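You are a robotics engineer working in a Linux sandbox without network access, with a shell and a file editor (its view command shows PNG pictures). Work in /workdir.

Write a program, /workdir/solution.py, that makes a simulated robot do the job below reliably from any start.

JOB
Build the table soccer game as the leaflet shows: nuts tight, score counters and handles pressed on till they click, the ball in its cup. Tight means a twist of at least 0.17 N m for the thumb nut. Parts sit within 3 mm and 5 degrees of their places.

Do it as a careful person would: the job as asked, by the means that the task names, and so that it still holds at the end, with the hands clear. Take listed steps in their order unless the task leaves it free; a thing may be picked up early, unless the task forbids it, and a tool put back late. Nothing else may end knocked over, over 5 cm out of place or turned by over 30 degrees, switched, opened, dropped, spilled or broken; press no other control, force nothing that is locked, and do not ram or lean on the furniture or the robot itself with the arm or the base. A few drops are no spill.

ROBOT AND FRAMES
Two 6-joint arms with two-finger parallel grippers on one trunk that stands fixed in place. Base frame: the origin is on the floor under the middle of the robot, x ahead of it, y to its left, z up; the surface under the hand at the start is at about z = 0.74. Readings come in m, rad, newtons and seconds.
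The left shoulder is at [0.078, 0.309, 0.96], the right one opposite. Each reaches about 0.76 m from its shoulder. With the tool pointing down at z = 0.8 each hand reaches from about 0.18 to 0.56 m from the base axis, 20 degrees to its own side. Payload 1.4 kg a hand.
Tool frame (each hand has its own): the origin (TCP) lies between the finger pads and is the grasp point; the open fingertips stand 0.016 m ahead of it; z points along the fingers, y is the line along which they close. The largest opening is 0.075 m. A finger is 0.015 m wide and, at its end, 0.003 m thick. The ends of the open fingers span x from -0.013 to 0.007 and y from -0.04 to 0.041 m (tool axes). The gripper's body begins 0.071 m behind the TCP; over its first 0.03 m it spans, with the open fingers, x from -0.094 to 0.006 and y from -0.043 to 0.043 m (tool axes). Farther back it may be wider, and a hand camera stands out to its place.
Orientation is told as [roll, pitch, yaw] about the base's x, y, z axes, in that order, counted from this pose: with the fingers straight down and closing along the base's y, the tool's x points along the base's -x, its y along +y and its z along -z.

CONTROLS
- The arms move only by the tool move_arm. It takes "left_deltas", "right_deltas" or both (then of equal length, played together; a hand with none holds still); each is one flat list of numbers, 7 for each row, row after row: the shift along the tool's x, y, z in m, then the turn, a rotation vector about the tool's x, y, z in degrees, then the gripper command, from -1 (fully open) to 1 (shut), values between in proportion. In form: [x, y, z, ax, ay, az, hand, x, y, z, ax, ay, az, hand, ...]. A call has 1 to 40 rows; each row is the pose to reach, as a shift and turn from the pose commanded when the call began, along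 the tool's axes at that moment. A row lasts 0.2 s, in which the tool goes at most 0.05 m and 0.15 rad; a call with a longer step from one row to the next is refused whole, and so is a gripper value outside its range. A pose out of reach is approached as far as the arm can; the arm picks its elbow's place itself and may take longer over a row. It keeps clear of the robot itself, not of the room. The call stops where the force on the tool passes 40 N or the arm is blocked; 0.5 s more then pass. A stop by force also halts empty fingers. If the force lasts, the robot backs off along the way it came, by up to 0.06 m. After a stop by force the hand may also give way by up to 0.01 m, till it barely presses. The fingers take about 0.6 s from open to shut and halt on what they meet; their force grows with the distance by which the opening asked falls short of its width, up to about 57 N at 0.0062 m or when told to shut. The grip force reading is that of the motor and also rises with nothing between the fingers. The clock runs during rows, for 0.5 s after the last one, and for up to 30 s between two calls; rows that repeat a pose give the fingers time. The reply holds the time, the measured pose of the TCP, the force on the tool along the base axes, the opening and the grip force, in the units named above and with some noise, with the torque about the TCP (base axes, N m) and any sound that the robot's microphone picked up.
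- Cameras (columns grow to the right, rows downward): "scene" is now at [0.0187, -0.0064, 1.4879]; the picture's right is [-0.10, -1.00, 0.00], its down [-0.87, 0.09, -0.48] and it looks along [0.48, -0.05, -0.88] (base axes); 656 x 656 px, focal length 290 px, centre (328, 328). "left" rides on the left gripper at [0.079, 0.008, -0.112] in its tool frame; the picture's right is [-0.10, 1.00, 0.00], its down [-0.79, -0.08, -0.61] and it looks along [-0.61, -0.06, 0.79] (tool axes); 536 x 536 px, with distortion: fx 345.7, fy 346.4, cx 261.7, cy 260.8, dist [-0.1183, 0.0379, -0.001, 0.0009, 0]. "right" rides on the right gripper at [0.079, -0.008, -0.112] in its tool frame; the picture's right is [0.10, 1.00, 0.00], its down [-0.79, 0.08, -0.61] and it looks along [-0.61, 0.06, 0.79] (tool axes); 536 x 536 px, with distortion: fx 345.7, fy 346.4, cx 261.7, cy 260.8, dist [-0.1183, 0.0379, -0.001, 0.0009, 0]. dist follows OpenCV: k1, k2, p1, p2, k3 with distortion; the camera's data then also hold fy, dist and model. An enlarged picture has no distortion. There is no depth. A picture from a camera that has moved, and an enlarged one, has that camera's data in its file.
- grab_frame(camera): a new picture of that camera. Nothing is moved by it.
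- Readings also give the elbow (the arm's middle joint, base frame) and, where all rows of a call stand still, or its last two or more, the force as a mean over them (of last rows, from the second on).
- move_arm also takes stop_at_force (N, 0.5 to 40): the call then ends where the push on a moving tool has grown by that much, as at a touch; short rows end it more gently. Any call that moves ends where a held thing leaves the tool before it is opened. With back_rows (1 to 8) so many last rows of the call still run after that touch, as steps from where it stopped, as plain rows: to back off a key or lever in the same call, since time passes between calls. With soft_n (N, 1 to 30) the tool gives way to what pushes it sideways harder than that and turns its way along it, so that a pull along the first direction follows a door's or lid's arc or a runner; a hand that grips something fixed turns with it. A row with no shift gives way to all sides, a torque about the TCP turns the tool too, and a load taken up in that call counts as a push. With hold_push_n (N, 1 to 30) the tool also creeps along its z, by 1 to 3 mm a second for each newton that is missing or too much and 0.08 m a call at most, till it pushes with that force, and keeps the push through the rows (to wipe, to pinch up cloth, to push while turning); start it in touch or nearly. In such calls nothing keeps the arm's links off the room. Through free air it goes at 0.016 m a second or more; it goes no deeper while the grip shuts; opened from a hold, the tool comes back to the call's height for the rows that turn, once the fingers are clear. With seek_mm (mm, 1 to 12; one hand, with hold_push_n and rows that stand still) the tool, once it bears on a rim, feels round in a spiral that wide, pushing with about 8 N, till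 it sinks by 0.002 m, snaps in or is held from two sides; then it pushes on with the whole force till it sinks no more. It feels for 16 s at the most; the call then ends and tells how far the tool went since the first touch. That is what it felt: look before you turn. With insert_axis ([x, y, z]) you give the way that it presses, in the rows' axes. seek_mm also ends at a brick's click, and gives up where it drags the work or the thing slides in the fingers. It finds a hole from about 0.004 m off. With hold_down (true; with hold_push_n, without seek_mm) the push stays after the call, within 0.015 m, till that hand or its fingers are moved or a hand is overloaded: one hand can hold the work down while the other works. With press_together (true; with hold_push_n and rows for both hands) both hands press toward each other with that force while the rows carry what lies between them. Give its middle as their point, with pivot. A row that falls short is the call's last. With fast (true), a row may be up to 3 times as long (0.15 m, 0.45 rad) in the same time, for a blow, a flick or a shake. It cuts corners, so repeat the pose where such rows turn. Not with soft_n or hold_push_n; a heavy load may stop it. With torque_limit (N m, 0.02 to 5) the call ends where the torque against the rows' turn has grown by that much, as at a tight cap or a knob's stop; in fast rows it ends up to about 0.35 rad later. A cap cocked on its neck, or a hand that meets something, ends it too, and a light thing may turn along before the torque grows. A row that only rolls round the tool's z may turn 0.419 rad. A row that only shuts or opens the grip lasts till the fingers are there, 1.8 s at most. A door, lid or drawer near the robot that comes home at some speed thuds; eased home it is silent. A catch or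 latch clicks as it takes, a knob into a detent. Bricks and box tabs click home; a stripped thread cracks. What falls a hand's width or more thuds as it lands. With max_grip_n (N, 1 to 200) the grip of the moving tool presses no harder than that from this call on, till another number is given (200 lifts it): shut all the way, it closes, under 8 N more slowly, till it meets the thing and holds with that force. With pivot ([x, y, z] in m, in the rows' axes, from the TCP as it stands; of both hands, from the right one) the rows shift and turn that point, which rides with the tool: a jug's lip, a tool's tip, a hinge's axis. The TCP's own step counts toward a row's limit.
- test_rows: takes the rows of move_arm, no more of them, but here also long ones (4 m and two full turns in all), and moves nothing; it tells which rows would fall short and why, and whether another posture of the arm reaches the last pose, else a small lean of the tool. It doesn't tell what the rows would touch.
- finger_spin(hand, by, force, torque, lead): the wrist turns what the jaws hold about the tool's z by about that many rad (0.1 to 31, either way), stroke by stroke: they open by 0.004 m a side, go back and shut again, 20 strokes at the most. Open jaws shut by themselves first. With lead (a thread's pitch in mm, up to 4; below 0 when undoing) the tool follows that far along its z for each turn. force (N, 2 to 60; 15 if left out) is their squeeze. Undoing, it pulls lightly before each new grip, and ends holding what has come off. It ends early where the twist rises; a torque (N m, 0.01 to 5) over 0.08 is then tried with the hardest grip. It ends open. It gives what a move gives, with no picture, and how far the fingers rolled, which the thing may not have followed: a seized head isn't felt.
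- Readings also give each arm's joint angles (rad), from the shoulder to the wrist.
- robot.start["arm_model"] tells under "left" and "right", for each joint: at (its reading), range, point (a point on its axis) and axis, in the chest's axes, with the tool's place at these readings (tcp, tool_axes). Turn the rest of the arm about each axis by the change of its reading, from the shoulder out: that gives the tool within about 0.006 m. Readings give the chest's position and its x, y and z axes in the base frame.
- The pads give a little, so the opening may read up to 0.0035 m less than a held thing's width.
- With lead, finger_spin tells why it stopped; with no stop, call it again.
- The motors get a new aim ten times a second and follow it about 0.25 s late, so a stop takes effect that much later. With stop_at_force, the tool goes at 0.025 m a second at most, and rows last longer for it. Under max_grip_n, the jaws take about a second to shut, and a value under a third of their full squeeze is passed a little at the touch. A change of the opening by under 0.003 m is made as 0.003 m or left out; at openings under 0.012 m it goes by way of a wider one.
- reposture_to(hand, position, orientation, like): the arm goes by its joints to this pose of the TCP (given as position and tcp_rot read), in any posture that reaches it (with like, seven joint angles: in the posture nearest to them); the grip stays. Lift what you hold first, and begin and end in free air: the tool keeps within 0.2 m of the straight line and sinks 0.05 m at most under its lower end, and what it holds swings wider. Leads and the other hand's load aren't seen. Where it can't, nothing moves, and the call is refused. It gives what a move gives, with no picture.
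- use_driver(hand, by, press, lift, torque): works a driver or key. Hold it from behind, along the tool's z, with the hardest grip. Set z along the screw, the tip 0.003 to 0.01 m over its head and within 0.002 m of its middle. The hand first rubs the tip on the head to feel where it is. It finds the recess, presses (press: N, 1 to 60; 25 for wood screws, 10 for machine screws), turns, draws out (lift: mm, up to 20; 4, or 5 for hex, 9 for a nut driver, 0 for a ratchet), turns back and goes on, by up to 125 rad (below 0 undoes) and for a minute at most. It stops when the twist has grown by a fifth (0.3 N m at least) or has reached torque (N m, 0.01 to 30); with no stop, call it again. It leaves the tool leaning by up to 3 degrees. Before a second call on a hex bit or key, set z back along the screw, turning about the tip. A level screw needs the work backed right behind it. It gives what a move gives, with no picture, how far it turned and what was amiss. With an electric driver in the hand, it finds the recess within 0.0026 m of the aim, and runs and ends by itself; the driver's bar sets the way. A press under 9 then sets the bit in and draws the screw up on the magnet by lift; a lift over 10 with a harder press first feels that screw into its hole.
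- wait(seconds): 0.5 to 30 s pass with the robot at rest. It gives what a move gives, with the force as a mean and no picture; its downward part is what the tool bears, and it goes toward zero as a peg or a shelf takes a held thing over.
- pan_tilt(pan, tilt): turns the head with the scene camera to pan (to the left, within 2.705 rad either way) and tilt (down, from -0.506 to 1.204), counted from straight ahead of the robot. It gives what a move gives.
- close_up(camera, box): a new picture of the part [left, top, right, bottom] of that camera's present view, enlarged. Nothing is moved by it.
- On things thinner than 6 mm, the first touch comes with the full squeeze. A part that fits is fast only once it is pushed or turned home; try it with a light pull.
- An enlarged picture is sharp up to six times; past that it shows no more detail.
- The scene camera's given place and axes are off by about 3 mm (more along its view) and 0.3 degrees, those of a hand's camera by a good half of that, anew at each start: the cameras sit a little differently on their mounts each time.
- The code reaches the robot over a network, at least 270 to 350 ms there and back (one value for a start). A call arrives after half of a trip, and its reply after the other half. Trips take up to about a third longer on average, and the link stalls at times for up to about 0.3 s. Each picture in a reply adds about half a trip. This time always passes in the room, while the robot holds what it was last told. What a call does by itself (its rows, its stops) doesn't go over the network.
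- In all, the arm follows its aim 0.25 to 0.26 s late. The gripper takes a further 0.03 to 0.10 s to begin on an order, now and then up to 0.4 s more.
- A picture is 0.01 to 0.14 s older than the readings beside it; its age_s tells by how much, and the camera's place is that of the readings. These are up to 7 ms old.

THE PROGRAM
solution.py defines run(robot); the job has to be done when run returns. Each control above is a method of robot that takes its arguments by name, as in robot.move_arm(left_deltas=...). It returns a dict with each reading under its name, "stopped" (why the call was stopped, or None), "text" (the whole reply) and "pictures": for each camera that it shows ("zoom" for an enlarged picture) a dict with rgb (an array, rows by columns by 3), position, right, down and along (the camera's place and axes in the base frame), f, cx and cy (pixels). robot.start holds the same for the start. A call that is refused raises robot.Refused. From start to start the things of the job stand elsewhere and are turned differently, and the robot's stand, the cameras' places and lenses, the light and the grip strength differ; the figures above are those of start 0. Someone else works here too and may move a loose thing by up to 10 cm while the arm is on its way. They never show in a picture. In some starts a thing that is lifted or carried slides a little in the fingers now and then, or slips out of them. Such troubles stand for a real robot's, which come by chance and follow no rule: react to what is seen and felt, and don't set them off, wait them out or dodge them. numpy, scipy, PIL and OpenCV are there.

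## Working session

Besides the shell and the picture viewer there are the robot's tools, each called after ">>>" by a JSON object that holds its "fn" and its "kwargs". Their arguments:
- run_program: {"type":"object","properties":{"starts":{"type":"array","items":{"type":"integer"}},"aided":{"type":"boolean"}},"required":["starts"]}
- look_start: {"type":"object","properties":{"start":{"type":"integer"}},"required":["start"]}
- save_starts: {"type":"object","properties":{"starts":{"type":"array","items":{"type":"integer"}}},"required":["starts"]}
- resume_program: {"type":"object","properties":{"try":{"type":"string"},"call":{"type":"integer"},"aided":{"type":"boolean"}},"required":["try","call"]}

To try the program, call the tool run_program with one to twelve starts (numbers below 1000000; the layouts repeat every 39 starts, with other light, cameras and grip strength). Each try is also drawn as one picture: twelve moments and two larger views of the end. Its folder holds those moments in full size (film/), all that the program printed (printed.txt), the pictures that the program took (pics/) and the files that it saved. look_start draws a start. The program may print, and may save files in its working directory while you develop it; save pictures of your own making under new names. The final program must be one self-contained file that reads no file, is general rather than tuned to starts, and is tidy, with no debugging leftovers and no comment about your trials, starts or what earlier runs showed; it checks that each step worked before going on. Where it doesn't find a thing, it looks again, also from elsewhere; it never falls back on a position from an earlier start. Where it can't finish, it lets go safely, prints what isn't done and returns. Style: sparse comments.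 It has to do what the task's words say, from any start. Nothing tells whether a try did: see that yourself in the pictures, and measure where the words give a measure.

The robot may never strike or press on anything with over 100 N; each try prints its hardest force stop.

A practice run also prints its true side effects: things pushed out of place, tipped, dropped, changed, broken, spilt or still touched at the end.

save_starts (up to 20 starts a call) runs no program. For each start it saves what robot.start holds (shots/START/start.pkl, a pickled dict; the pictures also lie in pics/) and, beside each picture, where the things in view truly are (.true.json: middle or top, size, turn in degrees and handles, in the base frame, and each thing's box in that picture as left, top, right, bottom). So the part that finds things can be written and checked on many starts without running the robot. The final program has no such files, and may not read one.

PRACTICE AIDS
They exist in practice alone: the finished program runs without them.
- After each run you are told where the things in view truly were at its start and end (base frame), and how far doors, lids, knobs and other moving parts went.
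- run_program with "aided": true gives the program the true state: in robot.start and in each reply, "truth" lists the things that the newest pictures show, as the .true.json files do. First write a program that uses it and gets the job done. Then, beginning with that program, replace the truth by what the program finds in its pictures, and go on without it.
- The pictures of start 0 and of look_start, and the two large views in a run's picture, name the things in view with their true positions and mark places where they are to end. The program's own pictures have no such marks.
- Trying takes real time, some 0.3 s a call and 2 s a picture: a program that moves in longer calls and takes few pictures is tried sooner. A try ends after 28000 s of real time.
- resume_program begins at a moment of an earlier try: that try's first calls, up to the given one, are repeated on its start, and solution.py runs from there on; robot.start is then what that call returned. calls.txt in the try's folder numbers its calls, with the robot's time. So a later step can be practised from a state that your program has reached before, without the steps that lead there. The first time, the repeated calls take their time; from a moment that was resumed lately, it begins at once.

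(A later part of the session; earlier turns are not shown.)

```bash
cd /workdir && cat src/d_fit.py src/f_calib.py src/g_find.py
```

```text
# ---------------------------------------------------------------- fitting models to pictures

class View:
    """A picture without distortion, its camera's pose and what hides things in it.

    Its colours are scaled so that the table, seen between the known things, has one shade all over.
    """

    def __init__(self, picture, pose, screens=(), known=()):
        self.f = picture["f"]
        self.centre = np.array([picture["cx"], picture["cy"]]) - 0.5
        self.size = np.array(picture["rgb"].shape[1::-1])
        self.pose = pose
        self.screens = [(body, inv(pose) @ T, grow) for body, T, grow in screens]
        self.open = ~self.shadow(screens)
        image = cv2.GaussianBlur(picture["rgb"].astype(np.float32), (0, 0), 0.7)
        small, free = (cv2.resize(np.float32(a), None, fx=1 / 8, fy=1 / 8, interpolation=cv2.INTER_AREA)
                       for a in (image, self.open & ~self.shadow(known)))
        likely = weight = (wood(small) * (free > 0.99))[..., None]
        blur = min(0.005 * self.f / max(pose[2, 3] - TABLE, 0.1), 25)
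        for _ in range(3):
            ground = cv2.GaussianBlur(small * weight, (0, 0), blur) + 0.005 * WOOD
            ground /= cv2.GaussianBlur(weight, (0, 0), blur)[..., None] + 0.005
            weight = likely * np.exp(-np.sum((np.log((small + 6) / (ground + 6)) / 0.2) ** 2, 2, keepdims=True))
        self.image = np.uint8(np.clip(image * cv2.resize(WOOD / ground, tuple(self.size)) + 0.5, 0, 255))
        self.bare = bare(image, self.image)

    def pixels(self, P):
        q = put(inv(self.pose), P)
        return q[..., :2] / np.maximum(q[..., 2:], 1e-3) * self.f + self.centre

    def rays(self, uv):
        d = (np.asarray(uv, float) - self.centre) / self.f
        return np.concatenate([d, np.ones_like(d[..., :1])], -1) @ self.pose[:3, :3].T

    def on_level(self, uv, z):
        d, eye = self.rays(uv), self.pose[:3, 3]
        return eye + d * ((z - eye[2]) / np.minimum(d[..., 2:], -1e-3))

    def shows(self, P, others=(), border=3):
        uv = self.pixels(P)
        ok = np.all((uv > border) & (uv < self.size - 1 - border), 1)
        for body, T, grow in [*((body, self.pose @ T, grow) for body, T, grow in self.screens), *others]:
            Ti = inv(T)
            if ok.any():
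                ok[ok] = ~body.hides(put(Ti, P[ok]), put(Ti, self.pose[:3, 3]), grow)
        return ok

    def sample(self, uv):
        grid = np.float32(uv).reshape(len(uv), -1, 2)
        out = cv2.remap(self.image, grid, None, cv2.INTER_LINEAR, borderMode=cv2.BORDER_REPLICATE)
        return np.float32(out).reshape(uv.shape[:-1] + (-1,))

    def likeness(self, kind, T, others):
        """How much of what can be seen of a thing's main patch has its colour."""
        P = put(T, kind.dots)
        P = P[self.shows(P, others)]
        return kind.patches[0][0](self.sample(self.pixels(P))).sum() / (len(P) + 1) if len(P) else 0.0

    def shadow(self, bodies):
        """Which pixels are covered by these bodies, each grown by its margin."""
        mask = np.zeros(self.size[::-1], np.uint8)
        for body, T, grow in bodies:
            for solid in body.solids:
                q = put(inv(self.pose) @ T, solid.reshape(-1, 3))
                if q[:, 2].max() > 0.02:
                    uv = np.clip(q[:, :2] / np.maximum(q[:, 2:], 0.02) * self.f + self.centre, -3000, 3000)
                    hull = cv2.convexHull(np.int32(uv * 8))
                    cv2.fillConvexPoly(mask, hull, 1, shift=3)
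                    if grow > 0:
                        width = 2 * grow * self.f / max(q[:, 2].mean(), 0.05)
                        cv2.polylines(mask, [hull], True, 1, int(width) + 1, shift=3)
        return mask > 0

    def from_above(self, values, level):
        """Pixel values laid out on the table's grid, as if they lay at this height."""
        lens = np.array([[self.f, 0, self.centre[0]], [0, self.f, self.centre[1]], [0, 0, 1]])
        grid = np.array([[0, CELL, CORNER[0]], [CELL, 0, CORNER[1]], [0, 0, TABLE + level], [0, 0, 1]])
        H = lens @ inv(self.pose)[:3] @ grid
        return cv2.warpPerspective(np.float32(values), H, GRID[::-1], flags=cv2.INTER_LINEAR | cv2.WARP_INVERSE_MAP)

    def sharpness(self, P):
        """How well points on the table show: about 1 from straight above at 0.3 m, 0 if behind or far."""
        d = np.float32(P - self.pose[:3, 3])
        far = norm(d, axis=-1)
        return (d @ self.pose[:3, 2] > 0.03) * (d[..., 2] / far) ** 2 * (0.3 / np.maximum(far, 0.2)) ** 2 * (far < 0.65)


def edge_samples(view, body, T, others):
    """Visible edge samples: index, pixel, outward normal, outline flag, pixels per step of the body."""
    i, rim = body.seen(put(inv(T), view.pose[:3, 3]))
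    ok = view.shows(put(T, body.p[i]), others)
    i, rim = i[ok], rim[ok]
    C = inv(view.pose) @ T
    q, d = put(C, body.p[i]), body.dir[i] @ C[:3, :3].T
    along = d[:, :2] - q[:, :2] / q[:, 2:] * d[:, 2:]
    n = unit(along)[:, ::-1] * [1, -1]
    g = np.c_[n, -np.sum(n * q[:, :2], 1) / q[:, 2]] * (view.f / q[:, 2:]) @ C[:3, :3]
    side = np.where(np.sum(g * (body.n1[i] + body.n2[i]), 1) < 0, -1, 1)[:, None]
    n, g = n * side, g * side
    span = norm(along, axis=1) * body.length[i] * view.f / q[:, 2]
    uv = q[:, :2] / q[:, 2:] * view.f + view.centre
    return i, uv, n, rim, np.c_[g, np.cross(body.p[i], g)], np.minimum(span / 6, 1)


def edge_candidates(view, uv, n, stripe, rim, reach, tint, trust):
    """The likeliest edge places along each normal, and their strengths from 0 to 1."""
    s = np.arange(-reach - 4, reach + 5)
    grid = uv[:, None, None] + s[:, None, None] * n[:, None, None] + \
        np.array([-1.5, 0, 1.5])[:, None] * (n[:, ::-1] * [1, -1])[:, None, None]
    patch = view.sample(grid)
    line = patch.mean(2)
    across = norm(patch[:, 4:-4, 2] - patch[:, 4:-4, 0], axis=-1) / 1.5
    strength = norm(line[:, 5:-3] - line[:, 3:-5], axis=-1)
    if stripe.any():
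        pale = line[stripe].min(2)
        strength[stripe] = 1.5 * (2 * pale[:, 4:-4] - pale[:, 7:-1] - pale[:, 1:-7]
                                  - np.abs(pale[:, 7:-1] - pale[:, 1:-7]) * 0.7)
    mid, before, after = strength[:, 1:-1], strength[:, :-2], strength[:, 2:]
    place = s[5:-5] + np.clip(0.5 * (before - after) / np.minimum(before + after - 2 * mid, -1e-3), -0.5, 0.5)
    net = np.maximum(mid - across[:, 1:-1] - 5, 0) * ((mid >= before) & (mid > after))
    power = net / (net + 25)
    if tint is not None:
        own = tint(line)
        inner, outer = own[:, 3:-7], own[:, 7:-3]
        power *= np.where(rim[:, None], (trust + (1 - trust) * inner) * (1 - 0.7 * outer), 0.5 * np.maximum(inner, outer))
    best = np.argsort(-power, 1)[:, :5]
    return np.take_along_axis(place, best, 1), np.take_along_axis(power, best, 1)


class Fit:
    def __init__(self, pose, score=0.0, count=0.0, spread=None):
        self.pose, self.score, self.count = pose, score, count
        self.spread = np.eye(6) if spread is None else spread

    def doubt(self, point=(0, 0, 0)):
        """How far this point of the body may be off."""
        J = np.c_[np.eye(3), np.cross(np.eye(3), point).T]
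        return np.sqrt(np.trace(J @ self.spread @ J.T))


def loose(mm, degrees):
    """A covariance of shifts and turns about a body's own axes."""
    return np.diag(np.r_[np.ones(3) * mm * MM, rad(np.ones(3) * degrees)] ** 2 + 1e-12)


def resting(T, mm, degrees, height=1.5, tilt=0.6):
    """The covariance of a body at T that may have slid and spun on the table."""
    R = np.kron(np.eye(2), T[:3, :3])
    return R.T @ loose([mm, mm, height], [tilt, tilt, degrees]) @ R


def fit(views, body, T0, spread, others=(), tint=None, trust=0.0, rounds=3):
    """The pose near T0 at which the body's edges best meet those in the pictures.

    With a tint, an outline that lacks it on its inner side counts only by the share given as trust.
    """
    root = np.linalg.cholesky(spread + 1e-14 * np.eye(6))
    rng = np.random.default_rng(1)
    z = np.zeros(6)
    for k in range(rounds):
        T, found = nudge(T0, root @ z), []
        for view in views:
            i, uv, n, rim, J, weight = edge_samples(view, body, T, others)
            if len(i) < 6:
                continue
            J = J @ root
            reach = int(np.clip(2.5 * np.percentile(norm(J, axis=1), 80) + 3, 6, 48)) if k == 0 else 7
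            weight = weight * np.where(body.kind[i] == 2, 2, 1)
            found.append((J, weight, *edge_candidates(view, uv, n, body.kind[i] == 2, rim, reach, tint, trust)))
        if not found:
            return Fit(T0, spread=spread)
        J, weight, place, power = (np.concatenate(a) for a in zip(*found))
        place = place + (J @ z)[:, None]

        def match(zs, blur):
            d = place - (zs @ J.T)[..., None]
            return power * np.exp(-0.5 * (d / blur) ** 2), d

        def merit(zs, blur):
            return match(zs, blur)[0].max(-1) @ weight - 0.5 * np.sum(zs ** 2, -1)

        def settle(z, blurs):
            for blur in blurs:
                like, d = match(z, blur)
                like = like / (like.sum(1, keepdims=True) + 0.15) * (weight * 0.5 / blur ** 2)[:, None]
                H = J.T @ (J * like.sum(1)[:, None]) + np.eye(6)
                z = z + np.linalg.solve(H, J.T @ np.sum(like * d, 1) - z)
            return z, H

        if k == 0:
            wide = np.clip(np.median(norm(J, axis=1)) / 3, 1.5, 5)
            zs = np.r_[[z], rng.normal(size=(250, 6)) * 1.1]
            zs = np.r_[[z], zs[np.argsort(-merit(zs, wide))[:5]]]
            zs = np.array([settle(s, np.geomspace(wide, 1, 9))[0] for s in zs])
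            z = zs[np.argmax(merit(zs, 1.2))]
        z, H = settle(z, (1.5, 1.0, 0.8, 0.7, 0.7))
    hit = np.minimum(match(z, 1.2)[0].max(1) / 0.4, 1)
    return Fit(nudge(T0, root @ z), hit @ weight / weight.sum(), hit @ weight, root @ np.linalg.inv(H) @ root.T)


# ---------------------------------------------------------------- calibration

PRIOR = np.r_[rad([0.8, 0.9, 1.2, 2.8, 2.8, 2.8]), 0.0015, 0.0015, 0.003, rad([0.2, 0.2, 0.2, 0.35, 0.45]), 0.003, 0.002]
ERRORS = len(PRIOR)
PLAY = rad([0.15, 0.08, 0.08, 0.12, 0.15, 0.15])


def sensitivity(arm, q, B):
    """How a pose B that is seen from this posture shifts and turns with each of the arm's errors."""
    axes, at, T = links(arm.side, q + arm.bend(q))
    R, eye = B[:3, :3], T @ arm.eye
    E = eye[:3, :3].T

    def turns(about, centres):
        return np.c_[np.cross(about, B[:3, 3] - centres) @ R, about @ R]

    def shifts(along):
        return np.c_[along @ R, np.zeros((len(along), 3))]

    return np.r_[turns(axes, at), shifts(E), turns(E, eye[:3, 3]), turns(np.array([X, Y]), at[0]), shifts([Z, axes[4]])].T


class Calibration:
    """Each arm's joint offsets and camera mount, solved with the places of things that stand flat."""

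    def __init__(self, arms):
        self.arms, self.places, self.sightings = list(arms), [], []
        self.spread = np.diag(np.tile(PRIOR, 2) ** 2)

    def landmark(self, T):
        self.places.append(np.array([T[0, 3], T[1, 3], yaw_of(T)]))
        self.spread = np.pad(self.spread, (0, 3))
        return len(self.places) - 1

    def pose(self, mark):
        return flat(*self.places[mark])

    def linear(self, arm, q, B, mark):
        A = np.zeros((6, len(self.spread)))
        k = ERRORS * self.arms.index(arm)
        A[:, k:k + ERRORS] = sensitivity(arm, q, B)
        if mark is not None:
            m = 2 * ERRORS + 3 * mark
            A[:3, m:m + 2], A[3:, m + 2] = -B[:2, :3].T, -B[2, :3]
        J = A[:, k:k + 6] * PLAY
        return A, J @ J.T + loose(0.15, 0.03)

    def doubt(self, view, B, mark=None):
        """The covariance of the pose at which a thing at B will appear in this view."""
        A, noise = self.linear(view.arm, view.q, B, mark)
        return 2 * (A @ self.spread @ A.T + noise)

    def add(self, view, found, mark):
        self.sightings.append(dict(arm=view.arm, q=view.q, seen=inv(view.pose) @ found.pose,
                                   spread=4 * found.spread, mark=mark))
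        for _ in range(4):
            x = np.concatenate([arm.errors for arm in self.arms] + self.places)
            H = np.diag(np.r_[np.tile(PRIOR, 2) ** -2.0, np.full(3 * len(self.places), 1e-2)])
            b = H @ np.r_[np.tile(USUAL, 2) - x[:2 * ERRORS], np.zeros(3 * len(self.places))]
            for s in self.sightings:
                arm = s["arm"]
                if "A" not in s or np.abs(arm.errors - s["errors"]).max() > 0.004:
                    B = arm.pose_at(s["q"]) @ arm.eye @ s["seen"]
                    A, noise = self.linear(arm, s["q"], B, s["mark"])
                    s.update(A=A, W=np.linalg.inv(noise + s["spread"]), x=x, errors=arm.errors, new="A" not in s,
                             miss=gap(self.pose(s["mark"]), B))
                A, n = s["A"], len(s["x"])
                miss = s["miss"] + A @ (x[:n] - s["x"])
                W = s["W"] / (1 if s.pop("new", False) else 1 + miss @ s["W"] @ miss / 25)
                H[:n, :n] += A.T @ W @ A
                b[:n] -= A.T @ W @ miss
            self.spread = np.linalg.inv(H)
            step = self.spread @ b
            x = x + step
            self.arms[0].errors, self.arms[1].errors, places = np.split(x, [ERRORS, 2 * ERRORS])
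            self.places = list(places.reshape(-1, 3))
            if np.abs(step).max() < 2e-4:
                break
# ---------------------------------------------------------------- finding things by colour

class Chart:
    """The table from above: what some views agree on, apart from what known things cover in them."""

    def __init__(self, views, known=()):
        self.views, self.known = views, known
        self.free = [view.open & ~view.shadow(known) for view in views]
        self.layers = {}

    def layer(self, tint=None, level=0.0):
        """How much of each cell has this colour at this height; with no colour, how much is bare."""
        if (tint, level) not in self.layers:
            total, seen = np.zeros((2, *GRID), np.float32)
            for view, free in zip(self.views, self.free):
                weight = view.sharpness(GROUND[::5, ::5] + [2 * CELL, 2 * CELL, 0])
                weight = cv2.resize(np.float32(weight), GRID[::-1])
                total += weight * view.from_above((tint(view.image) if tint else view.bare) * free, level)
                seen += weight * view.from_above(free, level)
            self.layers[tint, level] = total / (seen + 0.02)
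        return self.layers[tint, level]

    def spot(self, kind, rests=None, least=0.4, count=6):
        """Rough poses, the best first, at which a kind's colours show."""
        found = []
        for rest in range(len(kind.rests)) if rests is None else rests:
            plans = [self.layer(tint, level) for tint, level, _ in kind.stencils(rest, 0.0)]
            at = np.argwhere(sum(plans) > 0.5)
            if len(at) < 12:
                continue
            low, high = np.maximum(at.min(0) - 20, 0), at.max(0) + 20
            plans = [plan[low[0]:high[0], low[1]:high[1]] for plan in plans]
            yaws = kind.headings(rest)
            scores = np.array([sum(cv2.filter2D(plan, -1, stencil, borderType=cv2.BORDER_CONSTANT)
                                   for plan, (*_, stencil) in zip(plans, kind.stencils(rest, yaw))) for yaw in yaws])
            best = scores.max(0)
            for i, j in np.argwhere((best > least) & (best == cv2.dilate(best, np.ones((13, 13))))):
                pose = flat(*CELLS[low[0] + i, low[1] + j], yaws[scores[:, i, j].argmax()]) @ kind.rests[rest]
                found.append((best[i, j], pose))
        return sorted(found, key=lambda f: -f[0])[:count]

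    def clearest(self, kind, T, count=3):
        P = put(T, kind.body.p[::7])
        worth = []
        for view, free in zip(self.views, self.free):
            u, v = np.int32(np.clip(view.pixels(P), -1, view.size)).T + 1
            worth.append(np.mean(np.pad(free, 1)[v, u] * view.sharpness(P)))
        return [i for i in np.argsort(worth)[::-1][:count] if worth[i] > 0.15 * max(worth)]

    def examine(self, kind, T):
        """The fitted pose, and from 0 to 1 how well edges and colour bear it out."""
        chosen = self.clearest(kind, T)
        found = fit([self.views[i] for i in chosen], kind.body, T, resting(T, 4, 6 * (kind.yaws > 1)), self.known, kind.tint)
        both = either = 1e-6
        for i in chosen:
            view = self.views[i]
            near = view.shadow([(kind.body, found.pose, 5 * MM)]) & self.free[i]
            own, tinted = view.shadow([(kind.body, found.pose, 0)])[near], kind.patches[0][0](view.image[near])
            both, either = both + own @ tinted, either + np.maximum(own, tinted).sum()
        return found, both / either


def find_landmark(view, kind, others=()):
    """The case or the full rack, in a picture whose camera may be some degrees off."""
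    best = Fit(None)
    for _, T in Chart([view]).spot(kind, least=0.2, count=3):
        sight = T[:3, :3].T @ (T[:3, 3] - view.pose[:3, 3])
        spread = loose(4, 3.5)
        spread[:3, :3] += np.outer(sight, sight) * 0.04 ** 2
        found = fit([view], kind.body, T, spread, others, rounds=2)
        found = fit([view], kind.body, found.pose, spread / 2, others)
        best = max(best, found, key=lambda f: f.score * (f.count > 100))
        if best.score > 0.65:
            break
    return best
```

```bash
cd /workdir && cat src/h_scene.py src/i_plan.py
```

```text
# ---------------------------------------------------------------- the scene

CRUISE = TABLE + 0.11
PARK = {"left": frame((0.28, 0.42, 0.97), DOWN), "right": frame((0.28, -0.42, 0.97), DOWN)}
REACH = np.minimum(*(norm(CELLS - base[:2], axis=2) for base in BASE.values()))


class Trouble(Exception):
    pass


def cells(P):
    return tuple(np.moveaxis(np.clip(np.rint((P[..., :2] - CORNER) / CELL).astype(int), 0, np.array(GRID) - 1), -1, 0))


def footprint(bodies):
    mask = np.zeros(GRID, np.uint8)
    for body, T, *_ in bodies:
        cv2.fillConvexPoly(mask, cv2.convexHull(np.int32((put(T, body.corners)[:, 1::-1] - CORNER[::-1]) / CELL + 0.5)), 1)
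    return mask > 0


def distance_from(mask):
    return cv2.distanceTransform(np.uint8(~mask), cv2.DIST_L2, 5) * CELL


class Thing:
    """A body whose pose is kept relative to what carries it: a hand, another thing or nothing."""

    def __init__(self, kind, pose, base=None):
        self.kind, self.body = kind, kind.body
        self.move(pose, base)
        self.faced = kind not in (GOAL, HANDLE)

    def move(self, pose, base=None):
        self.base, self.local = base, pose if base is None else inv(base.pose) @ pose

    @property
    def pose(self):
        return self.local if self.base is None else self.base.pose @ self.local

    def box(self, margin=0.0):
        return put(self.pose, list(itertools.product(*zip(self.body.low - margin, self.body.high + margin))))


class Room:
    """What a hand or a part could run into."""

    def __init__(self, things, heights):
        self.things, self.heights = [(t.body, inv(t.pose), t.box(0.02)) for t in things], heights
        self.points = np.concatenate([put(t.pose, t.body.p) for t in things])

    def around(self, body, T):
        """The clearance of a body, up to 0.02 m, from all but the table."""
        P = put(T, np.r_[body.p, body.corners])
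        tall = self.heights[cells(P)]
        least = np.min(P[:, 2] - TABLE - tall, initial=0.02, where=tall > 0)
        for other, back, bounds in self.things:
            near = P[np.all((P > bounds.min(0)) & (P < bounds.max(0)), 1)]
            if len(near):
                least = min(least, other.distance(put(back, near)).min())
        near = put(inv(T), self.points[self.points[:, 2] > P[:, 2].min() - 0.01])
        near = near[np.all((near > body.low - 0.02) & (near < body.high + 0.02), 1)]
        return min(least, body.distance(near).min()) if len(near) else least


class Scene:
    """What is known of the table, and the ways to move over it and learn more."""

    def __init__(self, robot):
        self.arms = self.left, self.right = Arm(robot, "left"), Arm(robot, "right")
        self.calibration = Calibration(self.arms)
        self.things, self.album = [], []
        self.table = (CELLS[..., 0] > 0.15) & (np.abs(CELLS[..., 1]) < 0.62)
        self.heights = np.float32((CELLS[..., 0] > 0.7) | (CELLS[..., 1] > 0.52)) * 0.22

    def other(self, arm):
        return self.right if arm is self.left else self.left

    def bodies(self, *but):
        return [(thing.body, thing.pose, 2 * MM) for thing in self.things if thing not in but]

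    def room(self, *but):
        return Room([thing for thing in self.things if thing not in but], self.heights)

    def look(self, arm, points=None):
        picture = arm.snap(points)
        screens = [(hand_at(round(arm.width / MM), False), arm.pose, 2 * MM), *self.other(arm).bulk()]
        view = View(picture, arm.pose @ arm.eye, screens, self.bodies())
        view.arm, view.q = arm, arm.q
        return view

    def headroom(self, T, points):
        """How far these points of the tool stay above the cruising height and above all that is tall."""
        P = put(T, points)
        return (P[:, 2] - np.maximum(CRUISE, TABLE + self.heights[cells(P)] + 0.02)).min()

    def travel(self, arm, T, rest=2, alone=True):
        """Up, across and down to a pose; if alone, with the other arm out of the way."""
        if alone:
            self.park(self.other(arm))
        load = [put(thing.local, thing.body.p[::5]) for thing in self.things if thing.base is arm]
        points = np.concatenate([arm.hand.corners, arm.hand.p[::3], *load])

        def raised(T):
            return arm.lifted(T, max(-self.headroom(T, points), 0))

        if not arm.exact:
            arm.glide(raised(arm.pose))
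            arm.anchor()
        A, A2, B2 = arm.pose, raised(arm.pose), raised(T)
        path = arm.paced([arm.reading_for(raised(arm.pose_at(q))) for q in np.linspace(*map(arm.reading_for, (A2, B2)), 12)])
        if norm(gap(A, A2)) > 0.003:
            path = arm.line(A, A2) + path
        if norm(gap(T, B2)) > 0.003:
            path += arm.line(B2, T)
        if not arm.follow(path, rest=rest):
            raise Trouble("a move was cut short")

    def park(self, arm):
        if norm(gap(arm.pose, PARK[arm.side])[:3]) > 0.05:
            self.travel(arm, PARK[arm.side], 0, False)

    # ------------------------------------------------------------ the first survey

    def discover(self, arm, kind, places):
        """Looks for a landmark from here, and then over each of these places."""
        for place in [None, *places]:
            if place is not None:
                self.travel(arm, arm.viewpoints(np.array([*place, TABLE]), 0.36, (15, 30))[0])
            view = self.look(arm)
            self.album.append(view)
            found = find_landmark(view, kind)
            if found.score > 0.6 and found.count > 250:
                thing = Thing(kind, found.pose)
                thing.mark = self.calibration.landmark(found.pose)
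                self.things.append(thing)
                self.sighted(view, found, thing)
                return thing
        raise Trouble(f"the {kind.name} was not found")

    def sighted(self, view, found, landmark):
        self.calibration.add(view, found, landmark.mark)
        for thing in self.things:
            thing.move(self.calibration.pose(thing.mark))
        for view in self.album:
            view.pose = view.arm.pose_at(view.q) @ view.arm.eye

    def calibrate(self, arm, count):
        """Looks at the landmarks from the postures that tell most about the arm's errors."""
        calibration, done = self.calibration, []
        for _ in range(count):
            offers = []
            for thing, (distance, x) in itertools.product(self.things, ((0.25, -0.08), (0.3, 0.04), (0.38, 0), (0.45, 0))):
                for T in arm.viewpoints(thing.pose[:3, 3] + [x, 0, 0.03], distance, (0, 20, 40, 55), range(-180, 180, 30)):
                    q = arm.reading_for(T)
                    if self.headroom(T, arm.hand.corners) > 0.03 and all(np.abs(q - p).max() > 0.35 for p in done):
                        A, noise = calibration.linear(arm, q, thing.pose, thing.mark)
                        news = np.linalg.solve(noise + loose(0.3, 0.1), A @ calibration.spread @ A.T)
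                        offers.append((np.linalg.slogdet(np.eye(6) + news)[1] - 0.6 * np.abs(q - arm.q).max(), T, thing))
            if not offers:
                return
            _, T, thing = max(offers, key=lambda offer: offer[0])
            self.travel(arm, T)
            done.append(arm.q)
            view = self.look(arm)
            self.album.append(view)
            found = fit([view], thing.body, thing.pose, calibration.doubt(view, thing.pose, thing.mark))
            if found.score < 0.62:
                found = max(found, find_landmark(view, thing.kind), key=lambda f: f.score)
            if found.score > 0.6 and found.count > 150:
                self.sighted(view, found, thing)

    def sweep(self, arm, wanted, most, before=(), distance=0.31):
        """Yields views that between them cover the wanted cells, as far as this arm can see them."""
        def covered(eye):
            q = put(inv(eye), P)
            far, (x, y) = norm(q, axis=1), q[:, :2].T / np.abs(q[:, 2])
            return (q[:, 2] > 0) & (np.abs(x) < 0.7) & (y > -0.72) & (y < -0.08) & (far < 0.47) & (eye[2, 3] - TABLE > 0.62 * far)

        P = GROUND[::8, ::8][wanted[::8, ::8]]
        enough = min(12, 0.15 * len(P))
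        for view in before:
            P = P[~covered(view.pose)]
        targets = np.unique(np.round(P / 0.1), axis=0) * [0.1, 0.1, 0] + Z * TABLE
        T = np.array([T for p in targets for T in arm.viewpoints(p, distance, (5, 25, 40), range(-180, 180, 45))
                      if self.headroom(T, arm.hand.corners) > 0.01])
        covers = np.array([covered(t @ arm.eye) for t in T])
        for _ in range(most if len(T) else 0):
            best = np.argmax(covers.sum(1) / (1.5 + np.abs(joints(arm.side, T) - arm.q).max(1)))
            if covers[best].sum() <= enough:
                return
            arm.opening = OPEN
            self.travel(arm, T[best])
            covers = covers[:, ~covers[best]]
            yield self.look(arm)

    def survey(self):
        wanted = self.table & (REACH < 0.76)
        self.park(self.left)
        self.case = self.discover(self.right, CASE, [(0.45, -0.15), (0.45, -0.35), (0.45, 0)])
        self.calibrate(self.right, 7)
        self.album += self.sweep(self.right, wanted & (CELLS[..., 1] < 0), 8, self.album)
        self.park(self.right)
        rack = self.discover(self.left, FULL_RACK, [(0.42, 0.42), (0.58, 0.42), (0.45, 0.2)])
        self.calibrate(self.left, 9)
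        self.album += self.sweep(self.left, wanted, 8, self.album)
        self.rack = Thing(RACK, rack.pose)
        self.things = [self.case, self.rack]
        self.things += [Thing(kind, rack.pose @ frame(np.array([x, 0, 45]) * MM), self.rack) for kind, x in zip(RODS, RACKED)]
        chart = Chart(self.album, self.bodies())
        self.map_table(chart)
        self.collect(chart, LOOSE, [0])
        self.map_heights(chart)

    def map_table(self, chart):
        clear = cv2.morphologyEx(np.uint8(chart.layer() > 0.7), cv2.MORPH_OPEN, np.ones((7, 7)))
        taken = footprint(self.bodies())
        labels = cv2.connectedComponents(clear | (distance_from(taken) < 0.015), connectivity=4)[1]
        top = np.isin(labels, labels[taken]) & (clear > 0)
        self.table = cv2.fillConvexPoly(np.zeros(GRID, np.uint8), cv2.convexHull(np.argwhere(top)[:, ::-1].copy()), 1) > 0

    def map_heights(self, chart):
        """Carves the space over unexplained cells wherever a view looked through it at the bare table."""
        x, y = np.moveaxis(CELLS, -1, 0)
        margins = (x > 0.64) & (y > -0.45) | (x > 0.28) & (y > self.rack.pose[1, 3])
        solid = margins & (chart.layer() < 0.4) & (distance_from(footprint(self.bodies())) > 0.03)
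        through = [cv2.erode(np.uint8(view.bare & free), np.ones((5, 5))) for view, free in zip(chart.views, chart.free)]
        heights = np.zeros(GRID, np.float32)
        for level in np.arange(0.02, 0.25, 0.02):
            for view, mask in zip(chart.views, through):
                if view.pose[2, 3] > TABLE + level + 0.03:
                    ahead = (GROUND + Z * level - view.pose[:3, 3]) @ view.pose[:3, 2] > 0.03
                    solid &= ~(ahead & (view.from_above(mask, level) > 0.9))
            heights[cv2.morphologyEx(np.uint8(solid), cv2.MORPH_OPEN, np.ones((5, 5))) > 0] = level + 0.02
        self.heights = cv2.dilate(heights, np.ones((7, 7)))

    def collect(self, chart, wanted, rests=None):
        """Adds, of each kind, up to so many things that the chart shows and that are not yet known."""
        offers, added = [], []
        allowed = distance_from(self.table) < 0.01
        for kind, count in wanted.items():
            for likeness, T in chart.spot(kind, rests, count=count + 16):
                if allowed[cells(T[:3, 3])]:
                    found, overlap = chart.examine(kind, T)
                    if found.score > 0.3 and overlap > 0.5:
                        offers.append((likeness * found.score * overlap, Thing(kind, kind.settled(found.pose))))
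        for worth, thing in sorted(offers, key=lambda offer: -offer[0]):
            own = footprint([(thing.body, thing.pose)])
            shared = (own & footprint([(t.body, t.pose) for t in added])).sum() / own.sum()
            if worth > 0.12 and shared < 0.25 and sum(t.kind is thing.kind for t in added) < wanted[thing.kind]:
                added.append(thing)
                log("found", thing.kind.name, thing.pose[:2, 3] * 1000, round(np.degrees(yaw_of(thing.pose))), round(worth, 2))
        self.things += added
        return added


# ---------------------------------------------------------------- choosing grips and stopovers

class Hop:
    """One carry: the hand, its pose on the thing, the openings at either end, and where the thing goes.

    stop counts among the stopovers and is negative at the end of the way; cost is that of the whole way.
    """

    def __init__(self, arm, grasp, width, openings, pose, stop, cost):
        self.arm, self.grasp, self.width, self.openings = arm, grasp, width, openings
        self.pose, self.stop, self.cost = pose, stop, cost


def tilt_of(T):
    return np.degrees(np.arccos(np.clip(-T[..., 2, 2], -1, 1)))


def efforts(arms, kind, poses):
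    """For each pose of a thing, and each arm and grip in turn: how awkward that is, or inf."""
    costs = np.full((len(poses), len(arms), len(kind.grasps)), np.inf, np.float32)
    lowest = np.array([put(G, hand_at(round(width / MM) + 6).corners) for G, width in zip(kind.grasps, kind.widths)])
    attitudes, group = np.unique(np.round(poses[:, 2], 4) + 0.0, axis=0, return_inverse=True)
    for k, up in enumerate(attitudes):
        level = np.abs(kind.grasps[:, :3, 1] @ up[:3]) < 0.1
        usable = np.flatnonzero(level & ((lowest @ up[:3]).min(1) + up[3] > TABLE + 1.2 * MM))
        rows = np.flatnonzero(group.ravel() == k)
        for part in np.array_split(rows, 1 + len(rows) * len(usable) // 30000):
            W = poses[part, None] @ kind.grasps[usable]
            for a, arm in enumerate(arms):
                slack = arm.slack(W)
                cost = kind.costs[usable] + (tilt_of(W) / 35) ** 2 + 0.6 * np.exp(-np.maximum(slack, 0) / 0.08)
                costs[part[:, None], a, usable] = np.where((slack > 0.035) & roomy(arm.side, W), cost, np.inf)
    return costs.reshape(len(poses), -1)


def widest(room, W, width):
    """The opening with which the hand fits round a thing here, and what the lack of space costs."""
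    for margin, cost in ((16, 0), (10, 0.4), (6, 1)):
        opening = min(round(width / MM) + margin, 75)
        clear = room.around(hand_at(opening), W)
        if clear > 1.5 * MM:
            return opening * MM, cost + 0.5 * (clear < 4 * MM)
    return None, np.inf


def route(arms, room, thing, ends, stops=None, lean=50):
    """The first carry on the easiest way to one of the ends, or None.

    ends: poses and their costs. stops: poses to set it down in on the way, those it then lies in, and their costs.
    """
    kind, count = thing.kind, len(ends[0])
    stops = stops or (np.zeros((0, 4, 4)), np.zeros((0, 4, 4)), np.zeros(0))
    start = thing.pose if thing.base else kind.settled(thing.pose)
    places = np.r_[[start], stops[1]], np.r_[ends[0], stops[0]]
    take, give = costs = [efforts(arms, kind, poses) for poses in places]
    give[:count][np.tile(tilt_of(places[1][:count, None] @ kind.grasps) > lean, len(arms))] = np.inf
    openings = {}
    while len(openings) < 2500:
        value = np.r_[ends[1], np.full(len(stops[2]), np.inf)].astype(np.float32)
        for _ in range(5 if len(stops[2]) else 1):
            onward = give + value[:, None]
            total = take + onward.min(0) + 2
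            value[count:] = total[1:].min(1) + stops[2]
        if np.isinf(total[0].min()):
            return None
        chain, at = [], 0
        while not chain or at > 0:
            grip = total[at].argmin()
            to = onward[:, grip].argmin()
            chain += [(0, at, grip), (1, to, grip)]
            at = to - count + 1
        worse = 0
        for key in chain:
            if key not in openings:
                side, node, grip = key
                g = grip % len(kind.grasps)
                openings[key], extra = widest(room, places[side][node] @ kind.grasps[g], kind.widths[g])
                costs[side][node, grip] += extra
                worse += extra
        if not worse:
            _, to, grip = chain[1]
            a, g = divmod(grip, len(kind.grasps))
            log("route", kind.name, len(chain) // 2, "hops", round(float(total[0].min()), 1), arms[a].side, len(openings), "checks", places[1][to][:2, 3] * 1000,
                "tilts", tilt_of(start @ kind.grasps[g]).round(), tilt_of(places[1][to] @ kind.grasps[g]).round())
            return Hop(arms[a], kind.grasps[g], kind.widths[g], [openings[key] for key in chain[:2]], places[1][to], to - count, total[0].min())


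def free_spots(kind, taken):
    """Ways to set a thing down clear of the taken cells: as placed, as it then lies, and how cramped."""
    space, rng = distance_from(taken), np.random.default_rng(0)
    P = GROUND[48:190:6, 70:440:6].reshape(-1, 3)
    P = P[space[cells(P)] > 0.015]
    outline = kind.body.p[::max(len(kind.body.p) // 60, 1)]
    placed = np.array([flat(0, 0, rad(yaw), 0) @ poise for yaw in range(0, 360, 15) for poise in kind.poises])
    lying = np.array([shifted(kind.settled(T), -Z * TABLE) for T in placed])
    way, at = rng.integers(len(placed), size=20000), rng.integers(len(P), size=20000)
    clear = space[cells(np.array([put(T, outline) for T in lying])[way] + P[at, None])].min(1)
    best = np.argsort(-np.minimum(clear, 0.04) - 0.025 * rng.random(len(clear)))[:160000 // len(kind.grasps)]
    best = best[clear[best] > 0.012]
    placed, lying = placed[way[best]], lying[way[best]]
    placed[:, :3, 3] += P[at[best]]
    lying[:, :3, 3] += P[at[best]]
    return placed, lying, np.maximum(0.04 - clear[best], 0) * 40 + 3 * norm(placed[:, 2, :3] - lying[:, 2, :3], axis=1)


def poke(arm, room, point, way):
    """The pose in which shut fingers can push hardest on a face that looks against the way, and how hard."""
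    tip, hand = box(-12, 2, -3, 3, 16, 16)[0] * MM, hand_at(0)
    if abs(way[2]) > 0.5:
        attitudes = [turn(Z * a) @ turn(Y * t) @ DOWN for a in rad(range(0, 360, 15)) for t in rad([-15, -7, 0, 7, 15])]
    else:
        attitudes = [turn(Z * swing) @ turn(np.cross(way, Z) * t) @ turn(Z * a) @ DOWN
                     for swing in rad([-25, -12, 0, 12, 25]) for t in rad([42, 50, 58, 66, 75]) for a in rad(range(0, 360, 15))]
    poses = []
    for R in attitudes:
        corners = tip @ R.T
        depths = corners @ way
        contact = np.average(corners, 0, np.exp((depths - depths.max()) / 0.002))
        poses.append(frame(point - contact - way * (depths.max() - contact @ way), R))
    poses = np.array(poses)
    offers = [(arm.strength(T, way), T) for T in poses[(arm.slack(poses) > 0.08) & roomy(arm.side, poses)]
              if put(T, hand.corners)[:, 2].min() > TABLE + 0.02]
    for force, T in sorted(offers, key=lambda offer: -offer[0] - 5 * (offer[1][:3, 2] @ way)):
        back = shifted(T, -0.02 * way)
        if arm.slack(back) > 0.05 and min(room.around(hand, shifted(T, -0.004 * way)), room.around(hand, back)) > 0.0025:
            return T, force
    return None, 0.0
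```

```bash
cd /workdir && cat src/j_hands.py src/k_job.py
```

```text
# ---------------------------------------------------------------- handling things

def hollow(kind, view, T, end, others):
    """Whether the goal's side or the handle's end that faces the camera is the open one; None if it is hidden."""
    if kind is GOAL:
        P = np.array([(15 * end, y, z) for y in range(-16, 17, 2) for z in range(-18, -3)])
    else:
        P = lathe([(31 * end, r) for r in (1, 1.7, 2.4, 3, 5.5, 6.2, 7)], axis=1).reshape(-1, 3)
    P = put(T, P * MM)
    if view.shows(P, others).mean() < 0.9:
        return None
    rg, gb, light = ratios(view.sample(view.pixels(P)))
    if kind is GOAL:
        return np.median(rg + gb) > 0.2 * np.percentile(light, 90) / np.percentile(light, 20)
    return np.percentile(light[:64], 20) < 0.68 * np.median(light[64:])


class Hands(Scene):
    """Finding, taking, carrying and setting down."""

    def taken(self, *but):
        return footprint(self.bodies(*but)) | ~self.table | (self.heights > 0)

    def measure(self, thing, views, spread, T=None):
        """Fits a thing's pose. Its apparent size, which blur and shadows falsify, counts for little."""
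        T = thing.pose if T is None else T
        ray = T[:3, :3].T @ (T[:3, 3] - views[0].pose[:3, 3]) * 0.35 * MM / thing.kind.radius
        wide = spread + np.pad(np.outer(ray, ray), (0, 3))
        others = self.bodies(thing)
        found = fit(views, thing.body, T, wide, others, thing.kind.tint, 0.4)
        likeness = views[0].likeness(thing.kind, found.pose, others)
        edges, found.score = found.score, np.sqrt(found.score * min(likeness / 0.7, 1))
        found.pose = nudge(T, spread @ np.linalg.solve(wide, gap(T, found.pose)))
        log("  fit", thing.kind.name, mmd(gap(T, found.pose)), round(found.score, 2), '=', round(edges, 2), round(likeness, 2), round(found.count))
        return found

    def check(self, thing, views):
        """Whether a thing at rest shows about where it should; its pose is then corrected."""
        racked = thing.kind in RODS and thing.base is not None
        for mm in (2.5, 8):
            spread = resting(thing.pose, mm, mm * (thing.kind.yaws > 1) * min(0.04 / thing.kind.radius, 1), 1.2)
            found = self.measure(thing, views, spread + racked * loose(0, [0, 2 * mm, 0]))
            if found.score > 0.58:
                roll = gap(thing.pose, found.pose)[4] * racked
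                thing.move(nudge(found.pose, [0, 0, 0, 0, -roll, 0]), thing.base)
                return True
        return False

    def hunt(self, kind, around):
        """Searches ever farther from a point for a thing of this kind that is not yet known."""
        for radius in (0.05, 0.14, 0.3, 1.5):
            wanted = (norm(CELLS - around[:2], axis=2) < radius) & (distance_from(self.table) < 0.02) & (REACH < 0.8)
            views = []
            for arm in sorted(self.arms, key=lambda arm: norm(BASE[arm.side] - around)):
                for view in self.sweep(arm, wanted, 10, views, 0.25 if radius < 0.1 else 0.31):
                    views.append(view)
                    added = self.collect(Chart(views[-3:], self.bodies()), {kind: 1})
                    if added:
                        return added[0]
        raise Trouble(f"a {kind.name} was not found")

    def recover(self, thing):
        around = thing.pose[:3, 3]
        self.things.remove(thing)
        self.hunt(thing.kind, around)

    def face(self, thing):
        """Looks from the side to learn which way round a goal or a handle lies."""
        axis, middle, room = int(thing.kind is HANDLE), thing.pose[:3, 3], self.room()
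        yaws = np.degrees(np.arctan2(*thing.pose[1::-1, axis])) + np.array([0, -20, 20, -40, 40])
        offers = [(arm, T) for distance in (0.22, 0.3) for arm in sorted(self.arms, key=lambda arm: norm(BASE[arm.side] - middle))
                  for T in arm.viewpoints(middle, distance, (45, 55), np.r_[yaws, yaws + 180])]
        offers = ((arm, T) for arm, T in offers if room.around(hand_at(75), T) > 0.015 and self.headroom(T, hand_at(75).corners) > -0.07)
        for arm, T in itertools.islice(offers, 0, 30, 5):
            arm.opening = OPEN
            self.travel(arm, T)
            view = self.look(arm, thing.box(0.015))
            if not self.check(thing, [view]):
                break
            end = np.sign(put(inv(thing.pose), view.pose[:3, 3])[axis])
            opened = hollow(thing.kind, view, thing.pose, end, self.bodies(thing))
            log("  face", thing.kind.name, end, opened)
            if opened is not None:
                thing.move(thing.pose @ frame(R=HALF["z"]) if opened == (end > 0) else thing.pose, thing.base)
                thing.faced = True
                return
        self.recover(thing)

    def take(self, thing, hop):
        """Grips a thing. False if it lay elsewhere than thought, so that the grip has to be chosen anew."""
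        arm, planned = hop.arm, thing.pose
        arm.opening = OPEN
        self.travel(arm, arm.lifted(planned @ hop.grasp, 0.06))
        if not self.check(thing, [self.look(arm, thing.box(0.02))]):
            self.recover(thing)
            return False
        if norm(thing.box() - put(planned, put(inv(thing.pose), thing.box())), axis=1).max() > 0.008:
            return False
        arm.opening = hop.openings[0]
        play, rise = (arm.opening - hop.width) / 2, put(thing.pose, thing.body.corners)[:, 2].max() + 0.003
        rise = max(rise - put(thing.pose @ hop.grasp, hand_at(75).corners)[:, 2].min(), 0.008)
        arm.glide(arm.lifted(thing.pose @ hop.grasp, rise + 0.009), 0.7, rest=0)
        bias = np.zeros(3)
        for attempt in range(6):
            W = shifted(thing.pose @ hop.grasp, Z * rise)
            arm.peck(shifted(W, -bias), -Z, 0)
            miss = arm.pose[:3, 3] - W[:3, 3]
            bias += 0.8 * miss
            self.check(thing, [self.look(arm, thing.box(0.01))])
            miss = gap(shifted(thing.pose @ hop.grasp, Z * rise), arm.pose)
            log("  hover", mmd(miss))
            if abs(miss[1]) < max(play - 0.002, 0.0008) and abs(miss[0]) < 0.0025:
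                break
        W = thing.pose @ hop.grasp
        drop = arm.pose[2, 3] - W[2, 3]
        arm.follow(arm.line(arm.pose, shifted(arm.pose, -Z * drop), 0.2), 2)
        log("  at grasp", mmd(gap(W, arm.pose)))
        if arm.pose[2, 3] - W[2, 3] > 0.004:
            self.let_go(arm, arm.opening)
            return False
        arm.opening = 0
        arm.send([(arm.aim + arm.q) / 2], max_grip_n=thing.kind.squeeze)
        arm.grip(0)
        log("  width", arm.width * 1000, hop.width * 1000, mmd(gap(W, arm.pose)))
        if not hop.width - 0.005 < arm.width < hop.width + 0.003:
            self.let_go(arm, hop.openings[0])
            return False
        slid = gap(np.eye(4), inv(arm.pose) @ W) * [1, 0, 1, 0, 1, 0]
        thing.move(arm.pose @ nudge(np.eye(4), slid) @ inv(hop.grasp), arm)
        thing.gripped = thing.local
        return True

    def let_go(self, arm, opening):
        arm.relax()
        arm.grip(opening)
        arm.glide(arm.lifted(arm.pose, 0.035), 0.4, rest=0)

    def feel(self, thing, views):
        """Measures how a thing sits in the hand."""
        arm = thing.base
        if arm.width < 0.002:
            raise Trouble(f"the {thing.kind.name} was dropped")
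        pinch = inv(thing.gripped) @ frame(PAD)
        J = np.kron(np.eye(2), pinch[:3, :3])
        J[:3, 3:] = np.cross(np.eye(3), pinch[:3, 3]) @ pinch[:3, :3]
        near, far = (J @ loose([mm, 1, mm], [0.7, degrees, 1]) @ J.T for mm, degrees in ((1.5, 1.5), (5, 6)))
        found = self.measure(thing, views, near, arm.pose @ thing.gripped)
        if found.score < 0.7:
            slipped = self.measure(thing, views, far)
            if slipped.score > found.score + 0.06:
                found, thing.gripped = slipped, inv(arm.pose) @ slipped.pose
        if found.score > 0.45:
            thing.move(found.pose, arm)

    def lay(self, thing, hop):
        arm = hop.arm
        self.travel(arm, arm.lifted(hop.pose @ inv(thing.local), 0.02))
        self.feel(thing, [self.look(arm, thing.box(0.005))])
        arm.glide(shifted(hop.pose @ inv(thing.local), -Z * MM), 0.25, free=False)
        log("  laid", mmd(gap(hop.pose, thing.pose)))
        thing.move(thing.kind.settled(thing.pose))
        self.let_go(arm, hop.openings[1])

    def haul(self, arm, poses, force):
        """Drags what the hand bears on; what the load holds back is added to the commands."""
        arm.ramp(arm.aim + arm.effort(arm.q, force))
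        for T in poses:
            if not arm.ramp(arm.reading_for(T) + arm.aim - arm.q, 3):
                break
        arm.relax()

    # ------------------------------------------------------------ fitting parts into the case

    def sight(self, arm, thing):
        """Measures the case, and a thing in the hand, in the same pictures."""
        views = [self.look(arm), self.look(arm, thing.box(0.02))]
        for mm in (1.5, 8):
            found = self.measure(self.case, views, loose(mm, [0.4, 0.4, mm / 3]))
            if found.score > 0.72:
                self.case.move(found.pose)
                break
        if thing.base is arm:
            self.feel(thing, views[::-1])
        return views

    def enter(self, thing, seat, local):
        """Pecks at a seat till the thing in the hand has found its way in."""
        arm, bias = thing.base, np.zeros(3)
        self.sight(arm, thing)
        for attempt in range(14):
            way = self.case.pose[:3, :3] @ seat.way
            round_about = seat.play * min(max(attempt - 3, 0), 2) / 2 * turn(way * 2.4 * attempt) @ self.case.pose[:3, 0]
            W = shifted(self.case.pose @ local, round_about - way * seat.depth) @ inv(thing.local)
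            depth = seat.catch + 0.003 if attempt else -0.003
            arm.peck(shifted(W, -bias), way, depth)
            miss = arm.pose[:3, 3] - W[:3, 3]
            bias += 0.7 * (miss - way * (miss @ way))
            self.sight(arm, thing)
            sunk = (thing.pose[:3, 3] - put(self.case.pose, local[:3, 3])) @ way + seat.depth
            log("  peck", attempt, "sunk", round(sunk * 1000, 1), "track", miss * 1000, "off", mmd(gap(self.case.pose @ local, thing.pose)))
            if sunk > seat.catch:
                return
        raise Trouble(f"the {thing.kind.name} did not go in")

    def lower(self, thing, T, force=3.0):
        """Slides the thing in the hand down to a pose, and shakes it where it sticks."""
        arm = thing.base
        for attempt in range(4):
            left = thing.pose[2, 3] - T[2, 3]
            log("  lower", round(left * 1000, 1))
            if attempt and left < 0.0012:
                return
            W = T @ inv(thing.local)
            aims = arm.leading(arm.line(arm.pose, W, 0.12))
            push = arm.effort(arm.q, -Z * force * (attempt + 1) / 2)
            shake = [RUN_UP * 0.6 * attempt * np.array([1, 0, 0, 0, 1, 1]) * s for s in (1, 1, -1, -1, 1, 1, -1, -1, 0) if attempt]
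            arm.send(aims + [aims[-1] + push + s for s in shake + [0, 0]])


    def press(self, loads, limit):
        """Pushes ever harder with each arm along its way, up to a limit. True once something clicks."""
        starts, clicked = {arm: arm.pose for arm in loads}, False
        for force in np.linspace(0, limit, int(limit / 2) + 1)[1:]:
            closed = np.mean([(arm.pose - starts[arm])[:3, 3] @ way for arm, way in loads.items()])
            postures = {arm: arm.reading_for(shifted(starts[arm], way * closed)) for arm, way in loads.items()}
            done = drive({arm: list(np.linspace(arm.aim, q + arm.effort(q, loads[arm] * force), 4)[[1, 2, 3, 3]])
                          for arm, q in postures.items()})
            text = next(iter(loads)).reply["text"]
            clicked = "snap" in text or "click" in text
            log("  press", round(force, 1), [((arm.pose - starts[arm])[:3, 3] * 1000, arm.reply[arm.side + "_contact_force"]) for arm in loads], text[-80:] if clicked else "")
            if clicked or not done:
                break
        drive({arm: list(np.linspace(arm.aim, arm.q, 7)[1:]) for arm in loads})
        return clicked

# ---------------------------------------------------------------- the job

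class Seat:
    """A part's place in the case: how far the part slides into it, how far it must have come to count as
    entered, and how widely the opening is searched for."""

    def __init__(self, name, kind, place, yaw, depth, catch, play=1.5, lean=35):
        self.name, self.kind, self.lean, self.way = name, kind, lean, -Z
        self.local = frame(np.array(place) * MM + Z * FEET * MM, turn(Z * rad(yaw)))
        self.depth, self.catch, self.play = depth * MM, catch * MM, play * MM
        self.thing = None


def slot(kind, x, yaw):
    return Seat(kind.name, kind, (x, 0, 50), yaw, 7, 4.5)


def between(A, B, t):
    return frame(A[:3, 3] + t * (B[:3, 3] - A[:3, 3]), A[:3, :3] @ turn(t * rotvec(A[:3, :3].T @ B[:3, :3])))


class Job(Hands):
    def __init__(self, robot):
        super().__init__(robot)
        self.lay_out()

    def lay_out(self):
        self.goals = [Seat("goal", GOAL, (x, 0, 30), yaw, 44, 3.5) for x, yaw in ((-154.3, 180), (154.3, 0))]
        self.rods = [slot(RODS[2], -100, 0), slot(RODS[3], 34, 0), slot(RODS[0], -34, 180), slot(RODS[1], 100, 180)]
        self.rails = [Seat("side rail", RAIL, (0, y, 60), 0, 24, 4) for y in (89, -89)]

    def loose_parts(self, kind=None):
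        seated = [seat.thing for seat in self.seats()]
        return [t for t in self.things if t not in seated and t.kind in (*LOOSE, *RODS) and kind in (None, t.kind)]

    def seats(self):
        return self.goals + self.rods + self.rails

    def swept(self, T):
        return footprint([(CASE.body, between(self.case.pose, T, t)) for t in np.linspace(0, 1, 6)])

    def stand(self):
        """Where the case should stand, feet on the table, for the arms to reach it all with little to clear away."""
        start, offers = self.case.pose, []
        flip = np.pi * (start[0, 0] < 0)
        for x, y, yaw in itertools.product(np.arange(0.33, 0.47, 0.0075), np.arange(-0.3, -0.05, 0.01), rad(range(-10, 61, 5))):
            T = flat(x, y, yaw)
            reach = norm(put(T, [(0.132, 0.089, 0), (0.132, -0.089, 0), (0.154, 0, 0), (-0.154, 0, 0), (-0.132, -0.089, 0)])[:, :2]
                         - BASE["right"][:2], axis=1)
            left = norm((put(T, (-0.034, 0.028, 0)) - BASE["left"])[:2])
            if self.table[cells(put(T, [(-0.13, 0.075, 0), (-0.13, -0.075, 0)]))].all():
                cost = np.exp([(reach.max() - 0.5) / 0.012, (0.19 - reach.min()) / 0.012, (left - 0.56) / 0.02]).sum()
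                offers.append((cost + 2 * yaw ** 2, flat(x, y, yaw + flip)))
        best = np.inf, start
        for cost, T in sorted(offers, key=lambda offer: offer[0]):
            if cost > best[0]:
                break
            barred = self.barred(T)
            cost += sum({RING: 30, RAIL: 1.5}.get(t.kind, 0.7) for t in self.loose_parts() if barred[cells(put(t.pose, t.body.p))].any())
            best = min(best, (cost, T), key=lambda offer: offer[0])
        log("stand", best[0], best[1][:2, 3] * 1000, np.degrees(yaw_of(best[1])), len(offers))
        return best[1]

    def barred(self, T):
        return (distance_from(self.swept(T)) < 0.01) | (distance_from(footprint([(CASE.body, T)])) < 0.02)

    def bring_case(self):
        T = self.stand()
        barred = self.barred(T)
        for _ in range(20):
            in_way = [t for t in self.loose_parts() if t.kind is not RING and barred[cells(put(t.pose, t.body.p))].any()]
            if not in_way:
                break
            thing = in_way[0]
            placed, _, costs = free_spots(thing.kind, self.taken(thing) | barred)
            hop = route(self.arms, self.room(thing), thing, (placed, costs + 4 * norm(placed[:, :2, 3] - (0.36, -0.3), axis=1)))
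            if self.take(thing, hop):
                self.lay(thing, hop)
        case = self.case
        for _ in range(3):
            hop = route([self.right], self.room(case), case, (T[None], [0]), lean=25)
            if self.take(case, hop):
                break
        arm, start = hop.arm, case.pose
        steps = int(norm(gap(start, T)[:3]) / 0.015 + abs(gap(start, T)[5]) / 0.06) + 1
        poses = [shifted(between(start, T, min(t / steps, 1)), Z * MM) @ inv(case.local) for t in range(1, steps + 3)]
        self.haul(arm, poses, 3 * unit(poses[0][:3, 3] - arm.pose[:3, 3]))
        case.move(CASE.settled(case.pose))
        self.let_go(arm, 0.03)
        self.travel(arm, arm.viewpoints(case.pose[:3, 3], 0.3)[0])
        found = self.measure(case, [self.look(arm)], resting(case.pose, 8, 4))
        case.move(CASE.settled(found.pose))
        log("case off", mmd(gap(T, case.pose)))

    def stopovers(self, thing):
        """Where a thing may be set down on its way: a rod in the empty slots, the rest on the table."""
        if thing.kind not in RODS:
            return [], free_spots(thing.kind, self.taken(thing))
        used = [t.local[0, 3] / MM for t in self.things if t.kind in RODS and t.base is self.case and t is not thing]
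        slots = [slot(thing.kind, x, yaw) for x in SLOTS for yaw in (0, 180) if all(abs(x - u) > 10 for u in used)]
        poses = self.case.pose @ np.array([seat.local for seat in slots])
        return slots, (poses, poses, np.ones(len(slots)))

    def mount(self, seat):
        """Brings a part of the right kind to its seat, in as many carries as it takes."""
        for _ in range(12):
            offers = []
            for thing in self.loose_parts(seat.kind):
                if not thing.faced:
                    self.face(thing)
                    break
                ends = CASE.settled(self.case.pose) @ seat.local @ np.array(seat.kind.twins)
                slots, stops = self.stopovers(thing)
                hop = route(self.arms, self.room(thing), thing, (ends, np.zeros(len(ends))), stops, seat.lean)
                if hop:
                    offers.append((hop, thing, slots))
            else:
                if not offers:
                    raise Trouble(f"no {seat.name} can be brought to its place")
                hop, thing, slots = min(offers, key=lambda offer: offer[0].cost)
                if not self.take(thing, hop):
                    continue
                if hop.stop < 0:
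                    self.insert(thing, seat, hop)
                    seat.thing = thing
                    return
                if slots:
                    self.insert(thing, slots[hop.stop], hop)
                else:
                    self.lay(thing, hop)
        raise Trouble(f"the {seat.name} could not be fitted")

    def insert(self, thing, seat, hop):
        arm = hop.arm
        local = min((seat.local @ S for S in seat.kind.twins), key=lambda local: norm(gap(self.case.pose @ local, hop.pose)))
        self.travel(arm, arm.lifted(self.case.pose @ local @ inv(thing.local), seat.depth + 0.012))
        self.enter(thing, seat, local)
        self.lower(thing, self.case.pose @ local)
        thing.move(thing.pose, self.case)
        self.let_go(arm, hop.openings[1])
        views = self.sight(arm, thing)
        found = self.measure(thing, views[::-1], loose(1.5, 1.5), self.case.pose @ local)
        thing.move(found.pose, self.case)
        log("seated", seat.name, mmd(gap(local, thing.local)))
```

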